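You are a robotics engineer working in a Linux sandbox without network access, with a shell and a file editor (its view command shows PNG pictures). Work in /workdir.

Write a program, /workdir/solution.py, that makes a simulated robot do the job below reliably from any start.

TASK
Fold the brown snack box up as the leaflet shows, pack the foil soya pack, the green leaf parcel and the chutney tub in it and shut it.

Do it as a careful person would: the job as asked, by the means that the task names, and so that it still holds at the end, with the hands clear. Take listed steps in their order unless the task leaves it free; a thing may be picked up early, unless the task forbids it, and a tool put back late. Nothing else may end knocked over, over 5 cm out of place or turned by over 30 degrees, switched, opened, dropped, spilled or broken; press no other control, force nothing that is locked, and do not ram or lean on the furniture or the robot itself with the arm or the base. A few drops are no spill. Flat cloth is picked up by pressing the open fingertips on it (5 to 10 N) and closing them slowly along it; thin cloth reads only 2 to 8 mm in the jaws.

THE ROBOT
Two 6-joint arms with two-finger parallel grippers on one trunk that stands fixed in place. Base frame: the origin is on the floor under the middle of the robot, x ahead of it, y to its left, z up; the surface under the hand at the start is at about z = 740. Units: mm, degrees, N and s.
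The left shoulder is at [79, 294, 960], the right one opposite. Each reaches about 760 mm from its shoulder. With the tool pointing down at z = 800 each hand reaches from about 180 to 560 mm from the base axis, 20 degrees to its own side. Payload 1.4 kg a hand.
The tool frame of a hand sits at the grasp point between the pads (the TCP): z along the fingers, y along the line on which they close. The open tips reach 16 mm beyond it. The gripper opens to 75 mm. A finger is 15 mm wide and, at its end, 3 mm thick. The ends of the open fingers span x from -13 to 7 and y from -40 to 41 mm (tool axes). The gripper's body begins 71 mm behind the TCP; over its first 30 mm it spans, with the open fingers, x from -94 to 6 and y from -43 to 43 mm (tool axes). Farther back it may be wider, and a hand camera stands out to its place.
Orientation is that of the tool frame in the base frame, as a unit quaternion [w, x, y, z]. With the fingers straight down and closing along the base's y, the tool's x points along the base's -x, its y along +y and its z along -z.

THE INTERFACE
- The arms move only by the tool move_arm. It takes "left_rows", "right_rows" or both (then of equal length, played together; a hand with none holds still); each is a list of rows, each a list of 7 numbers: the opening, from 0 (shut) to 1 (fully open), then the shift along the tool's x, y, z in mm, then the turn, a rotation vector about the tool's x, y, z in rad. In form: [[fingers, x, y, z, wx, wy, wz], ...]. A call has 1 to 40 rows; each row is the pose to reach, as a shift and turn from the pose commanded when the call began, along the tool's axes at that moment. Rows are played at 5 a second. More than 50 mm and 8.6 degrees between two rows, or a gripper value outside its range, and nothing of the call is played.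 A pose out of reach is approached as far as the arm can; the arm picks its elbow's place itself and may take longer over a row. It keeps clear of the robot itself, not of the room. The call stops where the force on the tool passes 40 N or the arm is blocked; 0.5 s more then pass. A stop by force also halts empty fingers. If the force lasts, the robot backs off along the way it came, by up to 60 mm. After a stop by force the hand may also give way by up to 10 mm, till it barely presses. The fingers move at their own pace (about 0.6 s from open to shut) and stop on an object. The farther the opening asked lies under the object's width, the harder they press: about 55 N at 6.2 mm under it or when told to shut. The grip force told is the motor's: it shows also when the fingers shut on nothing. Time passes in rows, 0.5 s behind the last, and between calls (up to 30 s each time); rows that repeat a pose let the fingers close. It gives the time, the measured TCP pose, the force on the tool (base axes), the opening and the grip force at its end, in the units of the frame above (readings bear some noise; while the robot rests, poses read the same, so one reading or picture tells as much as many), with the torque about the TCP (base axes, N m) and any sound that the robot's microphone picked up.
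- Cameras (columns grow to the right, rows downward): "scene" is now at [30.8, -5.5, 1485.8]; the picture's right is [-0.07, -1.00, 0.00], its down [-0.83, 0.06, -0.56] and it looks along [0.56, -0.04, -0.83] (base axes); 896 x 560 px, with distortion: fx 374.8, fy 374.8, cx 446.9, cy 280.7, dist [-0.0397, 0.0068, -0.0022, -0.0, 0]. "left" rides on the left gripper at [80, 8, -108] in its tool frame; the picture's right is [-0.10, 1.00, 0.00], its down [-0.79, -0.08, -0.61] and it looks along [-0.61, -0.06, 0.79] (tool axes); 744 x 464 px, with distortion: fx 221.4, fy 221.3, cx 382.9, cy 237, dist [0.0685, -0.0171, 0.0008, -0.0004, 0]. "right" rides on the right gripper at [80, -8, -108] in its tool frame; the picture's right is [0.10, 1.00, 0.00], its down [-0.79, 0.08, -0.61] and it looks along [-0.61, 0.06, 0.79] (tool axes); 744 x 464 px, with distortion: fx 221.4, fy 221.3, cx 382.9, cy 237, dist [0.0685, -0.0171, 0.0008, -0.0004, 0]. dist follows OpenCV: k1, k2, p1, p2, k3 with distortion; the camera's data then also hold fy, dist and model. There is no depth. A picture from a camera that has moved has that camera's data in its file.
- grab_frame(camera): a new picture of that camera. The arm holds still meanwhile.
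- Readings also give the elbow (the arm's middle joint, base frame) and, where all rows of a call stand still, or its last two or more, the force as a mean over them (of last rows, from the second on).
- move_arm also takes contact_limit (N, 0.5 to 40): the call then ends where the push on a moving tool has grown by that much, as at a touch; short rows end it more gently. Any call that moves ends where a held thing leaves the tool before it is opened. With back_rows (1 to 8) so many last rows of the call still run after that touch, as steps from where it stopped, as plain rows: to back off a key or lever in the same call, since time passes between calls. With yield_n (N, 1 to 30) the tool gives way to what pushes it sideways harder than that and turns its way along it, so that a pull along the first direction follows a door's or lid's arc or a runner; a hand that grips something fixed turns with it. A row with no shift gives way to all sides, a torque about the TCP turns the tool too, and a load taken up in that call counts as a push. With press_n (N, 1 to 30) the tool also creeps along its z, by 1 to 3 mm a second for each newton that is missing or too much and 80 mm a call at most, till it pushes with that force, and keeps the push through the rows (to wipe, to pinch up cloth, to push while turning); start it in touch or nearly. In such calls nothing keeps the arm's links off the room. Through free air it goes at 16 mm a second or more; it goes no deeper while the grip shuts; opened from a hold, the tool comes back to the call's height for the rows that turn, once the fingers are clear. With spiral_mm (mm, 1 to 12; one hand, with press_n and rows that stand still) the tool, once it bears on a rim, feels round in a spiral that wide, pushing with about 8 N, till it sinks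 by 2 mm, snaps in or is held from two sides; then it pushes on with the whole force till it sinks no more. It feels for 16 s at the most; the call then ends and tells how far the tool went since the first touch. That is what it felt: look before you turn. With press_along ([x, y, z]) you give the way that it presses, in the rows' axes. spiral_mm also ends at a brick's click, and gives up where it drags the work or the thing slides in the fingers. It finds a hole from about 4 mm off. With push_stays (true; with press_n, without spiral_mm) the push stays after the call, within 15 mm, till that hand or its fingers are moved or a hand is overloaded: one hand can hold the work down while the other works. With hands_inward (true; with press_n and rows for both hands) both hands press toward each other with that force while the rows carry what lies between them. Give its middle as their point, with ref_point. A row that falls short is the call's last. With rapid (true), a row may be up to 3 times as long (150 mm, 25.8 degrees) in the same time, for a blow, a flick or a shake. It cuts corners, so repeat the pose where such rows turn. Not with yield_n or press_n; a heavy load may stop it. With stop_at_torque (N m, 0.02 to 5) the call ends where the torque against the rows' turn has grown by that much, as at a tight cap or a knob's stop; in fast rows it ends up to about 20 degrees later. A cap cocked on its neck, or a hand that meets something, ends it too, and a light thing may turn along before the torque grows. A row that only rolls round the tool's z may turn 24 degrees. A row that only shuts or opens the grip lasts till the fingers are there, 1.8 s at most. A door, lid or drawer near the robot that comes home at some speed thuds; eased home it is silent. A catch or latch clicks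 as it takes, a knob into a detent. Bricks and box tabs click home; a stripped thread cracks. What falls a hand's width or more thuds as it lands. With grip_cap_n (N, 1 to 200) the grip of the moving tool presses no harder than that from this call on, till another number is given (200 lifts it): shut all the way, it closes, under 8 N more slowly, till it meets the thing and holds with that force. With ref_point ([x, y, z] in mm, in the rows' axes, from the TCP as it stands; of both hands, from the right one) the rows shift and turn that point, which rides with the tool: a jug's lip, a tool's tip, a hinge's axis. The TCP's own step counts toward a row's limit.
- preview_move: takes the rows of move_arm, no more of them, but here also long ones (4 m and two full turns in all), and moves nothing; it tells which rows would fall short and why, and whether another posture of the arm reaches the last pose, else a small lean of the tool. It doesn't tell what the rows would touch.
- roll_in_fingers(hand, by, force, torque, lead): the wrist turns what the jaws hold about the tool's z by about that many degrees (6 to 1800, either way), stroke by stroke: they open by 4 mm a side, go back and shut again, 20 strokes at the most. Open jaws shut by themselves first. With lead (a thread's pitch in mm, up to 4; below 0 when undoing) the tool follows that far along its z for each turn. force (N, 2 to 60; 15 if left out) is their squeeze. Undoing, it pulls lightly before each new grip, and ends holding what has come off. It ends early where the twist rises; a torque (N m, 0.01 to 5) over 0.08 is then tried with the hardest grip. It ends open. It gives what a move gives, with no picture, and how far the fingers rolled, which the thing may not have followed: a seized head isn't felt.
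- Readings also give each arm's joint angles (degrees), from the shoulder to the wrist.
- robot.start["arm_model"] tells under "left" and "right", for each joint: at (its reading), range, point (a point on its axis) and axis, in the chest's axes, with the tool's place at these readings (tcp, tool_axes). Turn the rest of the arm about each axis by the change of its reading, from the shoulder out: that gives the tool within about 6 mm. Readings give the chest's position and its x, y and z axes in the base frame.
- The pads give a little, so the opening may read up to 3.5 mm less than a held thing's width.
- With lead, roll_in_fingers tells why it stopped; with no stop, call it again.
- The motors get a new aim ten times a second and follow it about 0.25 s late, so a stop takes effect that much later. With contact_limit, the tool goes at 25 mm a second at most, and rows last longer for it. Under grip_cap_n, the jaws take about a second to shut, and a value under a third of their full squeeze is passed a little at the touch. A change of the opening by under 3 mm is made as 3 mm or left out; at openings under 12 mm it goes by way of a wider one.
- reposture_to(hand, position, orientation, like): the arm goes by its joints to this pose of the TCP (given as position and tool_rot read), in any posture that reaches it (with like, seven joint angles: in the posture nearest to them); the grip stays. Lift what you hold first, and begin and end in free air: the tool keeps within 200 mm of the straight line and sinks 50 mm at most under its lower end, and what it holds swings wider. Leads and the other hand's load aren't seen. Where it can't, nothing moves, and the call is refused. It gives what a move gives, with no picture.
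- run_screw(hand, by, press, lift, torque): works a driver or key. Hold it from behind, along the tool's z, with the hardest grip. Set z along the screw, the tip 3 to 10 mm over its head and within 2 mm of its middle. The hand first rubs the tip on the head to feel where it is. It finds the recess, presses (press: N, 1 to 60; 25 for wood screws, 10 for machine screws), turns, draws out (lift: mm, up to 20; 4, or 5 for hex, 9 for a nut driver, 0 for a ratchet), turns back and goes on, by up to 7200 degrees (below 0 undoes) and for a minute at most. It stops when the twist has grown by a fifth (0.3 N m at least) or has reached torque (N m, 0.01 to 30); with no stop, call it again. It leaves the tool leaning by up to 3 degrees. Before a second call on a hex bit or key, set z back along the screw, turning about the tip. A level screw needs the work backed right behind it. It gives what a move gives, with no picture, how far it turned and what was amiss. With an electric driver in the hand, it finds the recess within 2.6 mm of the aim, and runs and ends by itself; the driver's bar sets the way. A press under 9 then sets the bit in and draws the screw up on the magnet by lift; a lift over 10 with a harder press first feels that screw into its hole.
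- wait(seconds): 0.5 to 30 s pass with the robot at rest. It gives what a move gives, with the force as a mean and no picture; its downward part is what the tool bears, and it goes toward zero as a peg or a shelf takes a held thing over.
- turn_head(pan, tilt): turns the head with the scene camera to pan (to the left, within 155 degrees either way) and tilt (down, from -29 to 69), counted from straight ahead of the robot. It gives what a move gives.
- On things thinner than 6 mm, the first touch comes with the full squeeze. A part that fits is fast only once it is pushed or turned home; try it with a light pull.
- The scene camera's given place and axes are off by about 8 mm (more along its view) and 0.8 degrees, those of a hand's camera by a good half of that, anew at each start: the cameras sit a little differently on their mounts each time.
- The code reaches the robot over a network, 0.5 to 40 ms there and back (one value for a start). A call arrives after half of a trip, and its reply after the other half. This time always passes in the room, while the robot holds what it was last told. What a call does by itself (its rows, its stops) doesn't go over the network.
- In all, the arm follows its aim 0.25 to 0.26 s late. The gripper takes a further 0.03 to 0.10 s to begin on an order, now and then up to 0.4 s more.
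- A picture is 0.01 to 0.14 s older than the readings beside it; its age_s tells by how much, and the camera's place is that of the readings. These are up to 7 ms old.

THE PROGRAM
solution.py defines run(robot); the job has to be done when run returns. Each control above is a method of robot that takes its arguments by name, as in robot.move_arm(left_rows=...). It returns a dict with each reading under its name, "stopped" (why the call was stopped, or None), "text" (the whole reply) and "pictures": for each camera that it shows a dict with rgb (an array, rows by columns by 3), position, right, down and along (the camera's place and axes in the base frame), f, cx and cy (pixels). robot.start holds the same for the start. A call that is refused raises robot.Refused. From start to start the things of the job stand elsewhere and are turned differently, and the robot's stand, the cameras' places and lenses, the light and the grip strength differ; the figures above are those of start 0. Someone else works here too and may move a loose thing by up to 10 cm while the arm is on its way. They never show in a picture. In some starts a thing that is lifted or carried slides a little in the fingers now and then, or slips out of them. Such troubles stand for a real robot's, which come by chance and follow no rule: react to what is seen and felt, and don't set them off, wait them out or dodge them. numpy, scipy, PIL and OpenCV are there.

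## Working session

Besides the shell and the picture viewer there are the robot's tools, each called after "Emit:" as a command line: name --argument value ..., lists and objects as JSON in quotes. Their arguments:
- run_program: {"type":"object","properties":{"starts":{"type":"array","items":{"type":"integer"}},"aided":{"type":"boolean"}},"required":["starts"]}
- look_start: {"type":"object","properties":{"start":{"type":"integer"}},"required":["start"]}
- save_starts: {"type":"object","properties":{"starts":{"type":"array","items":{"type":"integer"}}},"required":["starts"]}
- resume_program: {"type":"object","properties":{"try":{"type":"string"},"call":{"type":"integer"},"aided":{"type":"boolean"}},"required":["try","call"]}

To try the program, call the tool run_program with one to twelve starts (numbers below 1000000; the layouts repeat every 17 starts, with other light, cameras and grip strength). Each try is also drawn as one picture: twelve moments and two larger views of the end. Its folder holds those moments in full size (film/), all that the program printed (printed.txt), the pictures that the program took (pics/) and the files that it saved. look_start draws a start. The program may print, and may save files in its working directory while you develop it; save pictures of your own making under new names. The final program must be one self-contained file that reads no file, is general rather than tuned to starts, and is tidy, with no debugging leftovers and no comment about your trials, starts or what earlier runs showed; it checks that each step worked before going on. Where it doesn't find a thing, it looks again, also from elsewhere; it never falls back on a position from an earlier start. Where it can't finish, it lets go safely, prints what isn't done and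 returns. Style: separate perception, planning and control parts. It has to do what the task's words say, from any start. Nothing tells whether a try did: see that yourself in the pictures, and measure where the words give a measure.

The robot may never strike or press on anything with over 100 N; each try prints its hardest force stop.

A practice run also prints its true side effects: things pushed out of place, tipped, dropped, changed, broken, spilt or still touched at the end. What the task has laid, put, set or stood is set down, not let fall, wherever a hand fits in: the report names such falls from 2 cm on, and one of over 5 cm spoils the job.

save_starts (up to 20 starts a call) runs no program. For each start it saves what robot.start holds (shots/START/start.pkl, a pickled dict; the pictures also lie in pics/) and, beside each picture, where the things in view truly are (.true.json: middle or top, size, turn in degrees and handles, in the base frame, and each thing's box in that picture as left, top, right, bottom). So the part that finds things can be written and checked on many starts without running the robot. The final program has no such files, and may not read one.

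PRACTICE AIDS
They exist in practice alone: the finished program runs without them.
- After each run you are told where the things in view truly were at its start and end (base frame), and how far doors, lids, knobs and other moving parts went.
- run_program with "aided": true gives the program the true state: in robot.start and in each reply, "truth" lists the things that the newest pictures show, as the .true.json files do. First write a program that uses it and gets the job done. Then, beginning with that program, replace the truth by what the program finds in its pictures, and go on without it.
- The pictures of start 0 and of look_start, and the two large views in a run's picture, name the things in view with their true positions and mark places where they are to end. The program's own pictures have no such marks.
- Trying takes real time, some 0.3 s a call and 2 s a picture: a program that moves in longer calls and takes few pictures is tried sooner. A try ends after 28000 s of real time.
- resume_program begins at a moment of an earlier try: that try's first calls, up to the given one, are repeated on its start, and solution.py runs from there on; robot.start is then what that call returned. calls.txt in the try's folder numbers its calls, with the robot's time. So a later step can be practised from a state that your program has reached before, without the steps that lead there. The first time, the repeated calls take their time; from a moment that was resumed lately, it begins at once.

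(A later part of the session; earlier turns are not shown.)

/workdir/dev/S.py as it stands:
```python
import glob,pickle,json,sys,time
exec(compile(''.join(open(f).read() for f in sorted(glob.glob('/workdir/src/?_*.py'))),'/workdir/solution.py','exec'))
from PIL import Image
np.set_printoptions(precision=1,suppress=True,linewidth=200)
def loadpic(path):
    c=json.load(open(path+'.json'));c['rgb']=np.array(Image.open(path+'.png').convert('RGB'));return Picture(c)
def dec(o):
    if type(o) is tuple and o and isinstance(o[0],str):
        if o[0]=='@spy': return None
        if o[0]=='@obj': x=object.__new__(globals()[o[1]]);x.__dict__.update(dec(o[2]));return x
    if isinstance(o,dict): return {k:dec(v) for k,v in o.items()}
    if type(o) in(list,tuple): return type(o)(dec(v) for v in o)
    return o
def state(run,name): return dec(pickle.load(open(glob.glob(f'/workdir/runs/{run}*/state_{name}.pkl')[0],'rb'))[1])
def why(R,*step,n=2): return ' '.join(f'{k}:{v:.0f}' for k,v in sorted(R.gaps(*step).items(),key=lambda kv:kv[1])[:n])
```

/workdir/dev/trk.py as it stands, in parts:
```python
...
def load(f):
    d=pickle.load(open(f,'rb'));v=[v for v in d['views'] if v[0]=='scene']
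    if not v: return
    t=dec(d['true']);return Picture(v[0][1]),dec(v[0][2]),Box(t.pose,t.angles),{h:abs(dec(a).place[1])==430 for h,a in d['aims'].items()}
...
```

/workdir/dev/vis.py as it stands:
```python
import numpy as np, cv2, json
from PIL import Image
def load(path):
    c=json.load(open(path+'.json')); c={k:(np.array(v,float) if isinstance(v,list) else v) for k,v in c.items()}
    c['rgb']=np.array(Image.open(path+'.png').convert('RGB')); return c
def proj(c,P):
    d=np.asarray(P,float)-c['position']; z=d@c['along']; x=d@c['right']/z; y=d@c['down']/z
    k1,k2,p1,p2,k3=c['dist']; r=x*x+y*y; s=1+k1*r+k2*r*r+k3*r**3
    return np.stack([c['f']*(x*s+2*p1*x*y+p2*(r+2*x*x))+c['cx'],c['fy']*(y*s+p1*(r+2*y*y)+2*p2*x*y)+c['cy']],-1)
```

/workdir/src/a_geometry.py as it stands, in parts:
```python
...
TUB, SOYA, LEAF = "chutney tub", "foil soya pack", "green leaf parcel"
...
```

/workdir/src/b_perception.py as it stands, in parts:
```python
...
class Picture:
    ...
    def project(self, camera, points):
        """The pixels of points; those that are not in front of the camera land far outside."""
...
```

View /workdir/start0/pics/000_scene.png

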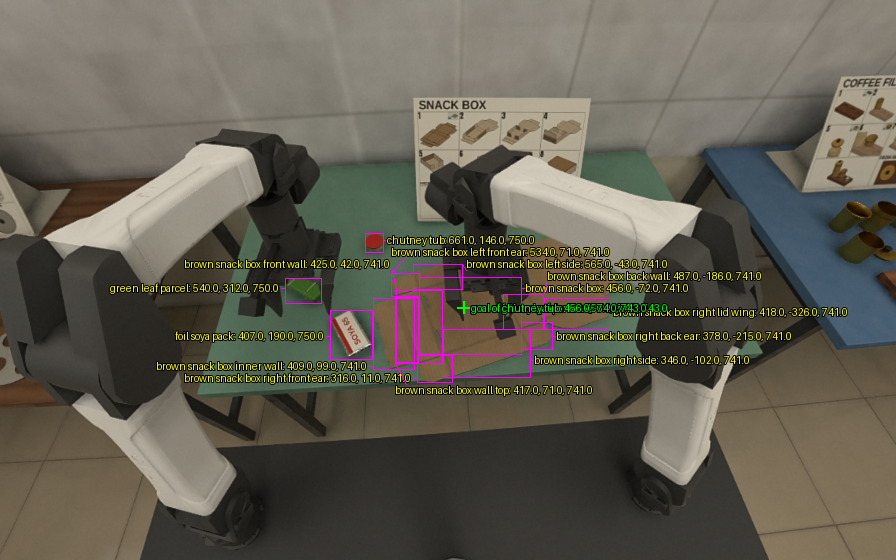

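```bash
cd /workdir; ls runs/067_start6 runs/067_start6/film runs/067_start6/pics | head -80; cat runs/067_start6/log.txt; cat dev/trk.py dev/maps.py dev/mont.py
```

```text
runs/067_start6:
calls.txt
film
film.png
log.pkl
log.txt
look_0464.pkl
look_0482.pkl
look_0489.pkl
look_0511.pkl
look_0513.pkl
pics
printed.txt
solution.py
state_end.pkl
state_pressed.pkl
state_stopped.pkl
state_tucked.pkl
state_up.pkl

runs/067_start6/film:
00_872s.png
01_877s.png
02_901s.png
03_914s.png
04_916s.png
05_917s.png
06_919s.png
07_920s.png
08_922s.png
09_956s.png
10_976s.png
11_976s.png

runs/067_start6/pics:
522_left.json
522_left.png
525_scene.json
525_scene.png
541_scene.json
541_scene.png
542_left.json
542_left.png
543_right.json
543_right.png
548_scene.json
548_scene.png
549_left.json
549_left.png
550_right.json
550_right.png
552_scene.json
552_scene.png
554_scene.json
554_scene.png
556_scene.json
556_scene.png
558_scene.json
558_scene.png
560_scene.json
560_scene.png
562_scene.json
562_scene.png
564_scene.json
564_scene.png
572_scene.json
572_scene.png
574_scene.json
574_scene.png
464 look @(384,-71,741,0,t0) RS=89 LS=89 RFE=90 LFE=90 RBE=91 LBE=89 FW=90 WT=78 IW=101 BW=22 LID=2 RW=88 LW=89 FL=62
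464 [52, 58, 56, 48, 66, 85, 96, 82, 67, 61] 22.0
464 35.3
470 sweep [-1.8  1.2 -0.8] @(384,-71,741,0,t0) 
471 sweep [ 2.4 -2.3  1.6] @(384,-71,741,0,t0) 
472 sweep [ 0.2 -0.8  0.2] @(384,-71,741,0,t0) 
473 sweep [ 4.4 -1.6  2.1] @(384,-70,741,0,t0) BW=47 LID=6
474 sweep [ 1.3 -0.9  0.3] @(383,-66,743,-2,t1) BW=70 LID=10
475 sweep [ 4.2 -1.2  0.6] @(383,-66,741,-2,t0) BW=90 LID=12
476 sweep [ 2.9  0.1 -0.3] @(383,-65,753,-1,t7) LID=20
477 sweep [3.4 0.8 0.4] @(383,-65,741,-2,t0) LID=40
478 sweep [ 1.5 -2.  -2.3] @(383,-66,741,-2,t0) LID=50
479 sweep [ 2.  -3.2 -1.8] @(383,-66,741,-2,t0) LID=58
482 look @(383,-66,741,-2,t0) 
482 mark up
485 taken [ 1.1 -1.   4.1] @(383,-65,741,-2,t0) LID=69
489 look @(383,-65,741,-2,t0) 
489 mark stopped
489 [66, 58, 48, 34, 35, 35]
491 tuck [ 2.3 -1.8  3.5] 48.1 15.0 @(383,-65,741,-2,t0) LID=72 FL=71
493 tuck [3.4 4.  0.6] 45.2 10.0 @(383,-71,741,-2,t0) BW=86 LID=76 FL=78
495 tuck [ 2.6  5.7 -2.9] 36.9 9.0 @(383,-71,741,-2,t0) FL=99
497 tuck [5.  3.3 4.4] 36.7 9.0 @(383,-71,741,-2,t0) LID=83 FL=94
499 tuck [2.8 7.1 3.4] 33.8 9.0 @(384,-71,741,-2,t0) LID=87 FL=91
501 tuck [1.1 7.1 3.1] 30.4 9.0 @(384,-71,741,-2,t0) 
501 mark tucked
503 press [ 0.2 -3.3  4. ] 87.8 94.4 @(384,-72,741,-3,t0) BW=88 LID=94 FL=85
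503 mark pressed
504 off 87.8 94.4 @(384,-71,741,-2,t0) 
511 look @(384,-71,741,-2,t0) 
511 87.8 94.4 85.4
513 look @(384,-71,741,-2,t0) 
513 87.8 94.4 85.4
513 end @(384,-71,741,-2,t0) 
513 mark end
from S import *
import itertools
def grid(**r): return [dict(zip([k.replace('_',' ') for k in r],v)) for v in itertools.product(*r.values())]
def load(f):
    d=pickle.load(open(f,'rb'));v=[v for v in d['views'] if v[0]=='scene']
    if not v: return
    t=dec(d['true']);return Picture(v[0][1]),dec(v[0][2]),Box(t.pose,t.angles),{h:abs(dec(a).place[1])==430 for h,a in d['aims'].items()}
def draw(p,cam,boxes,k=3):
    c=p.project(cam,boxes[0].pose([0,-70,0])).astype(int);o=c-[170,90];im=cv2.resize(p.rgb[o[1]:o[1]+170,o[0]:o[0]+330],None,fx=k,fy=k,interpolation=cv2.INTER_CUBIC)
    for b,col in zip(boxes,((255,255,0),(0,255,255))):
        for q in BoxTracker(p,cam).visible_edges(b)[1]: cv2.circle(im,tuple(((q-o+.5)*k-.5).round().astype(int).tolist()),0,col,-1)
    return im
if __name__=='__main__':
  last=None
  for f in sorted(glob.glob('../runs/*/look_*.pkl')):
    r=load(f)
    if not r or not all(r[3].values()): continue
    p,cam,t,_=r;key=[round(a/10) for a in t.angles.values()]
    if key==last: continue
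    last=key;T=BoxTracker(p,cam);o=[];t0=time.time()
    b=T.track(t.moved(t.pose.nudged([20,-30,0,0,0,8])))
    if not b: print(f,'lost',T.agreement(t).mean());continue
    for n in PANELS:
        if n in('base','wall top'): continue
        g=max((b.folded({n:a}) for a in range(-20,110,4)),key=lambda g:T.agreement(g).sum());g=T.refine(g,[n],(3,2,1.5));e=g.angles[n]-t.angles[n]
        if abs(e)>3: o.append(f"{''.join(w[0] for w in n.split())}{t.angles[n]:.0f}{e:+.0f}")
    print(f[8:11],f[-8:-4],t.pose.step_to(b.pose)[[0,1,5]],f'{T.agreement(b).mean():.2f}',*o)
from lib0 import *
from vis import *
ims=[];S=0.34
for s in range(17):
    c=load(f'../shots/{s}/pics/000_scene')
    x,y=np.meshgrid(np.arange(900,50,-1/S),np.arange(550,-750,-1/S),indexing='ij')
    m=proj(c,np.stack([x,y,x*0+741],-1)).astype(np.float32)
    im=cv2.remap(c['rgb'],m[...,0],m[...,1],cv2.INTER_LINEAR)
    for a in range(200,801,200):
        for b in range(-600,401,200): cv2.drawMarker(im,(int((550-b)*S),int((900-a)*S)),(255,255,0) if (a,b)==(400,0) else (0,0,255),cv2.MARKER_CROSS,7)
    cv2.putText(im,str(s),(3,20),0,.7,(255,0,0),2)
    ims.append(im)
    for cam in('scene','left','right'):
        for t in json.load(open(f'../shots/{s}/pics/000_{cam}.true.json'))['things']:
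            if 'leafl' in t['name']: print(s,t)
ims+=[ims[0]*0]*3
Image.fromarray(np.vstack([np.hstack(ims[i:i+4]) for i in range(0,20,4)])).save('../pics/a.png')
L=pickle.load(open('../runs/010_start4/log.pkl','rb'))
for x in pickle.load(open('cal.pkl','rb'))[13]:
    for t in x['truth']:
        if 'leafl' in t['name']: print(t);break
import sys
from PIL import Image, ImageDraw
# usage: mont.py out cols scale [crop=l,t,r,b] [flip] files...
out,cols,sc=sys.argv[1],int(sys.argv[2]),float(sys.argv[3]); fs=sys.argv[4:]
crop=None;flip=False
while fs[0].startswith('crop=') or fs[0]=='flip':
    if fs[0]=='flip': flip=True
    else: crop=tuple(map(int,fs[0][5:].split(',')))
    fs=fs[1:]
ims=[]
for f in fs:
    im=Image.open(f).convert('RGB')
    if crop: im=im.crop(crop)
    if flip: im=im.rotate(180)
    im=im.resize((int(im.width*sc),int(im.height*sc)),Image.LANCZOS)
    ImageDraw.Draw(im).text((3,3),f.split('/')[-1][:-4],fill=(255,255,0))
    ims.append(im)
W=max(i.width for i in ims);H=max(i.height for i in ims)
M=Image.new('RGB',(W*cols,H*((len(ims)+cols-1)//cols)))
for k,i in enumerate(ims): M.paste(i,((k%cols)*W,(k//cols)*H))
M.save(out)
```

```bash
cd /workdir/dev; python maps.py 2>&1 | head -5; python - <<'E'
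import json
for s in range(17):
    T={}
    for cam in('scene','left','right'):
        for t in json.load(open(f'../shots/{s}/pics/000_{cam}.true.json'))['things']: T[t['name']]=t
    o=[]
    for n in('brown snack box','foil soya pack','green leaf parcel','chutney tub'):
        t=T.get(n); o.append(f"{n.split()[1]}({t['centre'][0]:.0f},{t['centre'][1]:.0f},{(t['yaw']+(180 if 'box' in n else 0)+180)%360-180:.0f})" if t else n.split()[1]+'?')
    print(s,*o,[k for k in T if 'brown' not in k and k not in('foil soya pack','green leaf parcel','chutney tub')])
E
```

```text
0 snack(456,-72,15) soya(407,190,29) leaf(540,312,55) tub(661,146,-19) []
1 snack(335,-58,-2) soya(301,226,67) leaf(465,278,-94) tub(539,15,-43) []
2 snack(430,-152,7) soya(368,249,-119) leaf(537,201,-10) tub(346,126,49) []
3 snack(509,-126,-8) soya(446,175,6) leaf(575,243,90) tub(635,39,-131) []
4 snack(296,-70,1) soya(253,212,150) leaf(410,191,-70) tub(598,119,-119) []
5 snack(366,-126,-20) soya(597,176,158) leaf(505,283,-13) tub(414,157,177) []
6 snack(414,-35,-34) soya(343,250,120) leaf(519,263,127) tub(639,199,-158) []
7 snack(342,-2,15) soya(311,342,-113) leaf(491,335,63) tub(460,206,-74) []
8 snack(531,-222,-9) soya(488,217,140) leaf(473,99,20) tub(680,16,-6) ['cup rack']
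9 snack(361,-145,6) soya(330,156,-90) leaf(475,150,-145) tub(551,35,130) []
10 snack(379,-263,1) soya(356,47,-158) leaf(647,34,179) tub(605,-125,-160) []
11 snack(463,-282,19) soya(497,146,-157) leaf(654,-138,119) tub(614,34,-17) []
12 snack(428,-80,20) soya(350,213,130) leaf(532,286,82) tub(564,158,-69) []
13 snack(336,-7,-2) soya(253,271,-18) leaf(529,103,127) tub(552,-9,-69) []
14 snack(436,-66,1) soya(714,96,-94) leaf(485,243,-139) tub(588,93,-145) []
15 snack(455,-123,34) soya(505,159,-148) leaf(645,75,-101) tub(329,118,82) []
16 snack(333,-147,5) soya(468,297,-61) leaf(433,158,-174) tub(271,195,-94) []
```

View /workdir/pics/a.png

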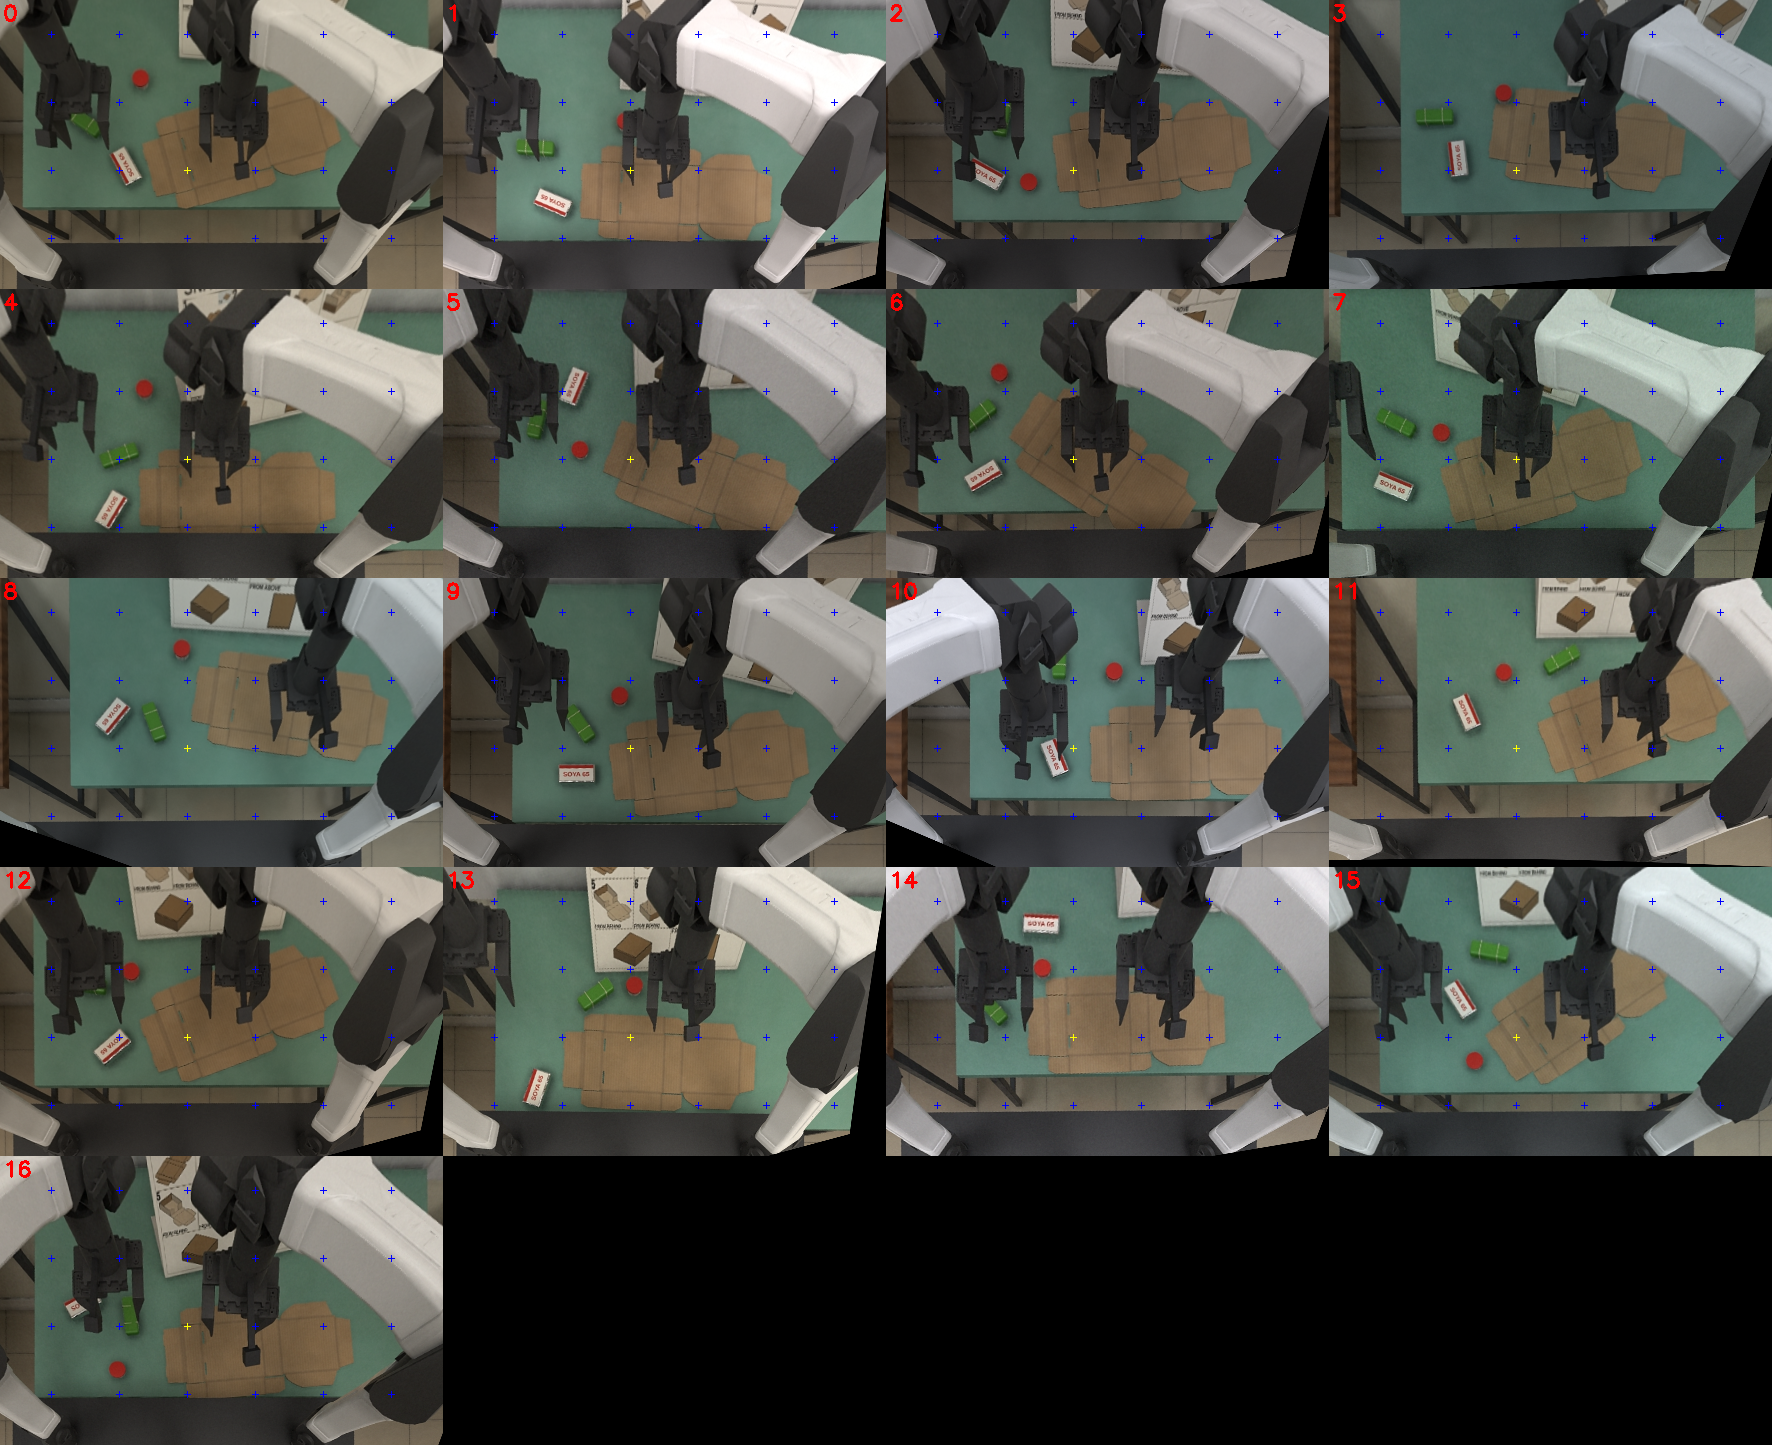

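View /workdir/runs/067_start6/film.png

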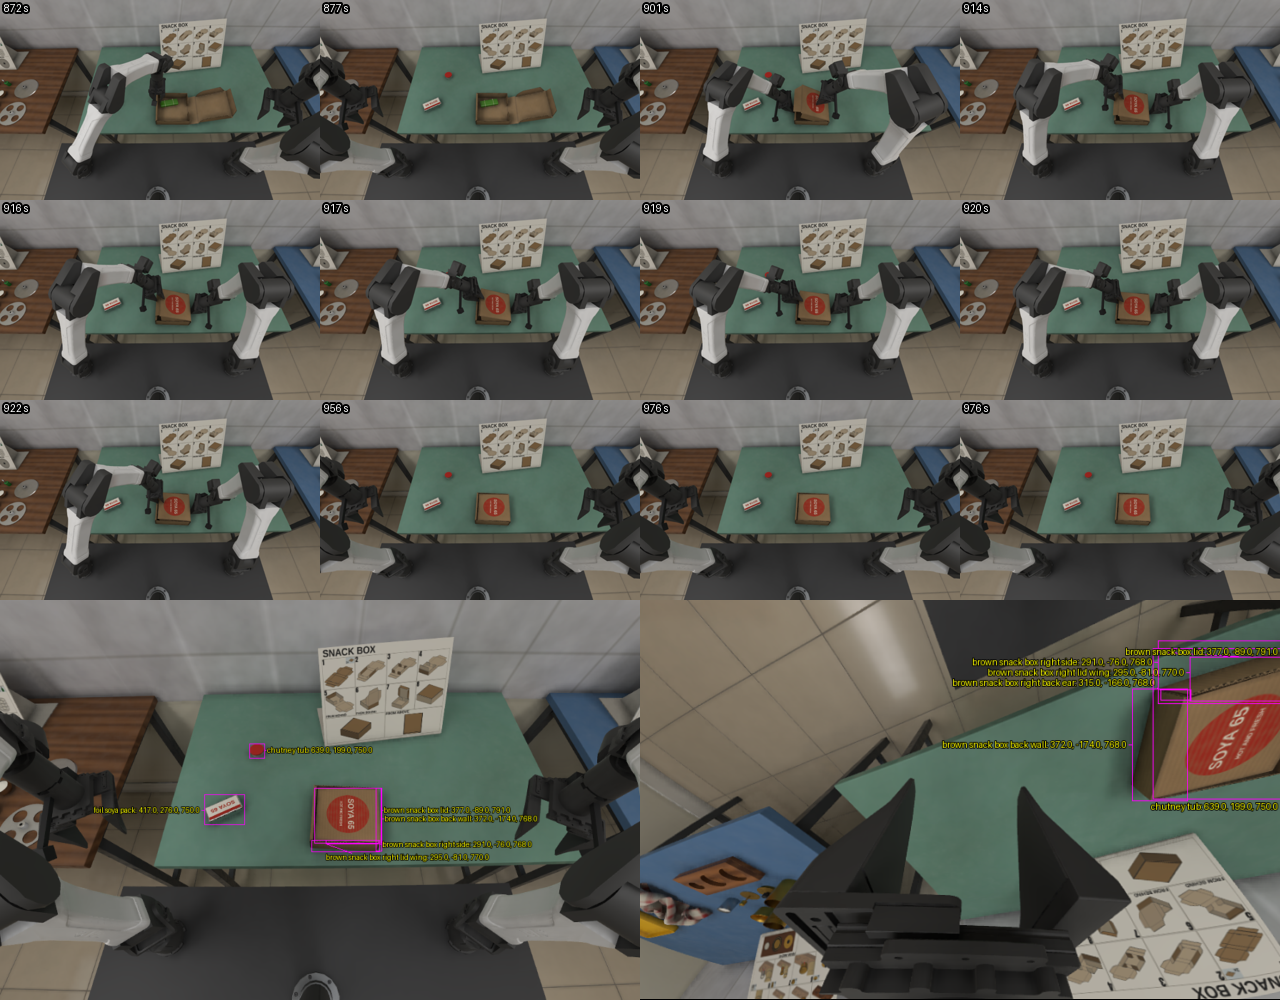

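```bash
cd /workdir; for d in runs/00[2-9]* runs/01* runs/021*; do echo -n "$(ls $d/pics/*scene.png | head -2 | tr '\n' ' ' | sed 's/runs\///g;s/\/pics//g;s/_scene.png//g'); "; done; echo; cat dev/x1.py | head -30; ls runs/060*/look*; python - <<'E'
import json
for t in json.load(open('/workdir/shots/0/pics/000_scene.true.json'))['things']:
    if 'brown' not in t['name'] or t['name']=='brown snack box': print(t)
E
```

```text
002_start4/000 002_start4/004 ; 003_start1/000 ; 004_start1/000 ; 005_start1/000 ; 006_start1/000 ; 007_start1/000 ; 008_start1/000 ; 009_start4/000 ; 010_start4/000 ; 011_start4/000 ; 012_start1/000 012_start1/004 ; 012_start13/000 012_start13/004 ; 012_start7/000 012_start7/004 ; 013_start14/000 013_start14/004 ; 013_start31/000 013_start31/004 ; 014_start16/000 014_start16/004 ; 015_start16/000 015_start16/004 ; ; ; 018_start16/151 018_start16/163 ; ; 021_start6/000 021_start6/004 ; 
def experiment(job):
    A=job.arms
    for h in HANDS: A.jump(h,parking(h))
    A.note(A.robot.turn_head(pan=0,tilt=60))
    job.find_blank(); say(job.box.p,job.box.yaw); tr()
    job.G=job.box@tbox().inverse()
    for h in HANDS:
        job.calibrate(h,10); c=A[h].calibration; say(h,len(c.views),c.params)
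        say(np.std([s.step_to(c.camera(q)) for q,s,w in c.views],0))
    mark('cal')
    for h,yaw in(('left',-40),('right',40)):
        for u,v in((0,0),(50,80)):
            a=Aim((u,v,3),attitude(yaw)).within(job.box)
            A.go(h,a.backed(60),a.backed(10));m=A[h].miss();A.settle(h);say(m,A[h].miss(),A[h].trim)
            for F in(4,10,25):
                A.go(h,a.but(force=(0,0,-F)),step=6,hold=1);say(F,A[h].miss(),A[h].force,A[h].push())
            A.go(h,a,a.backed(60),step=10)
        A.go(h,parking(h))
    mark('touch')
    side(job,'right',1,65)
def side(job,h,sd,top):
    A=job.arms;arm=A[h];K='LS' if sd>0 else 'RS'
    def aim(d,lean,w,F,z=3,g=None,mid=False):
        R=attitude(90,-sd*lean); e=np.sign(R[0,1])*-sd
        a=Aim((sd*(SIDE_U-d),0,z),R,w if g is None else g,(0,0,-F),(0,e*(w/2+1.5),16))
        if mid: a=a.but(place=a.tool(TIP),point=TIP)
        return a.within(B)
    def rep(*t):
        st=np.radians(arm.strain)*JOINT_STIFFNESS;zt=B.R.T@arm.pose.R[:,2]
        say(*t,'lean',sd*atan2(zt[0],-zt[2]),'miss',B.R.T@arm.miss(),'w',arm.width,'F',arm.force,'tau',st[3:].round(2).tolist(),angs(K),SPY.T['brown snack box']['centre'])
runs/060_start6/look_0383.pkl
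runs/060_start6/look_0398.pkl
runs/060_start6/look_0403.pkl
runs/060_start6/look_0407.pkl
runs/060_start6/look_0412.pkl
runs/060_start6/look_0419.pkl
runs/060_start6/look_0428.pkl
runs/060_start6/look_0435.pkl
runs/060_start6/look_0442.pkl
runs/060_start6/look_0446.pkl
runs/060_start6/look_0452.pkl
{'name': 'brown snack box', 'centre': [456.0, -72.0, 741.0], 'size': [173.0, 183.0, 3.0], 'yaw': -165.0, 'tilt': 0, 'foot_top_z': [740.0, 743.0], 'box': [419, 277, 521, 354]}
{'name': 'foil soya pack', 'centre': [407.0, 190.0, 750.0], 'size': [106.0, 54.0, 21.0], 'yaw': 29.0, 'tilt': 0, 'foot_top_z': [740.0, 761.0], 'box': [330, 310, 372, 359]}
{'name': 'green leaf parcel', 'centre': [540.0, 312.0, 750.0], 'size': [110.0, 40.0, 21.0], 'yaw': 55.0, 'tilt': 0, 'foot_top_z': [740.0, 761.0], 'box': [285, 278, 321, 303]}
{'name': 'chutney tub', 'centre': [661.0, 146.0, 750.0], 'size': [48.0, 48.0, 21.0], 'yaw': -19.0, 'tilt': 0, 'foot_top_z': [740.0, 761.0], 'box': [365, 233, 383, 252]}ls: cannot access 'runs/016_start16/pics/*scene.png': No such file or directory
ls: cannot access 'runs/017_start16/pics/*scene.png': No such file or directory
ls: cannot access 'runs/019_start16/pics/*scene.png': No such file or directory
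```

```bash
cd /workdir/dev; cat > col.py <<'E'
from S import *
def things(path): return {t['name']:t for t in json.load(open(path+'.true.json'))['things']}
ims=[]
for s in range(17):
    path=f'../shots/{s}/pics/000_scene';p=loadpic(path);T=things(path);row=[];o=[]
    for n in (TUB,SOYA,LEAF):
        if n not in T: row.append(np.zeros((96,96,3),np.uint8));continue
        c=p.project(p.given,np.array(T[n]['centre'])+[0,0,10]).astype(int)
        row.append(cv2.resize(p.rgb[c[1]-32:c[1]+32,c[0]-32:c[0]+32],(96,96),interpolation=cv2.INTER_CUBIC))
        o.append(np.median(p.rgb[c[1]-4:c[1]+5,c[0]-4:c[0]+5].reshape(-1,3),0).astype(int))
    g=p.smooth[150:400,250:700].reshape(-1,3);w=p.warmth[150:400,250:700].ravel()
    print(s,*o,'table',np.median(g[(w<-.08)&(g[:,2]<g[:,1]*1.1)],0).astype(int),'card',np.median(g[(w>.08)&(w<.25)],0).astype(int))
    ims.append(np.vstack(row))
Image.fromarray(np.hstack(ims)).save('../pics/a.png')
E
python col.py; python - <<'E'
import pickle,numpy as np
from PIL import Image
ims=[]
for k in('0407','0412','0419','0435','0442','0446'):
    d=pickle.load(open(f'/workdir/runs/060_start6/look_{k}.pkl','rb'));ims.append(d['views'][0][1]['rgb'][60:400,170:600])
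Image.fromarray(np.vstack([np.hstack(ims[:3]),np.hstack(ims[3:])])).save('/workdir/pics/b.png')
E
cd ..; python dev/mont.py pics/c.png 3 0.8 crop=150,20,780,480 runs/002_start4/pics/004_scene.png runs/012*/pics/004_scene.png runs/013_start31/pics/004_scene.png runs/014*/pics/004_scene.png
```

```text
0 [147  36  27] [181 168 147] [56 91 31] table [ 78 101  81] card [116  93  63]
1 [55 50 49] [244 215 203] [49 48 45] table [101 130 114] card [141 112  84]
2 [138  34  29] [168 157 149] [34 34 31] table [73 95 84] card [104  84  63]
3 [103  51  45] [157 157 153] [63 89 81] table [66 94 86] card [123  88  84]
4 [144  35  28] [194 168 149] [ 65 108  37] table [ 79 102  84] card [115  92  64]
5 [141  36  30] [179 170 159] [55 86 39] table [75 98 86] card [108  88  65]
6 [139  33  27] [179 163 151] [57 96 35] table [73 95 80] card [100  80  58]
7 [142  39  30] [176 179 161] [ 57 107  37] table [ 73 105  87] card [132  97  83]
8 [145  38  33] [175 160 151] [ 59 106  40] table [ 78 109  97] card [103  85  58]
9 [129  31  25] [172 164 152] [57 96 34] table [71 94 80] card [106  86  62]
10 [163  42  39] [197 189 188] [55 78 45] table [ 89 121 113] card [138 114  91]
11 [165  42  34] [207 176 162] [ 72 124  43] table [ 91 119 101] card [132 108  78]
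12 [140  34  26] [164 125 112] [47 46 40] table [78 99 80] card [111  87  59]
13 [145  39  30] [217 206 187] [ 69 115  43] table [ 88 116  96] card [134 109  77]
14 [175  45  39] [226 212 204] [42 42 40] table [ 92 122 109] card [135 112  86]
15 [156  42  36] [200 181 172] [ 69 126  48] table [ 88 123 109] card [115  95  67]
16 [142  35  27] [40 38 36] [55 90 33] table [74 96 81] card [110  88  63]
```

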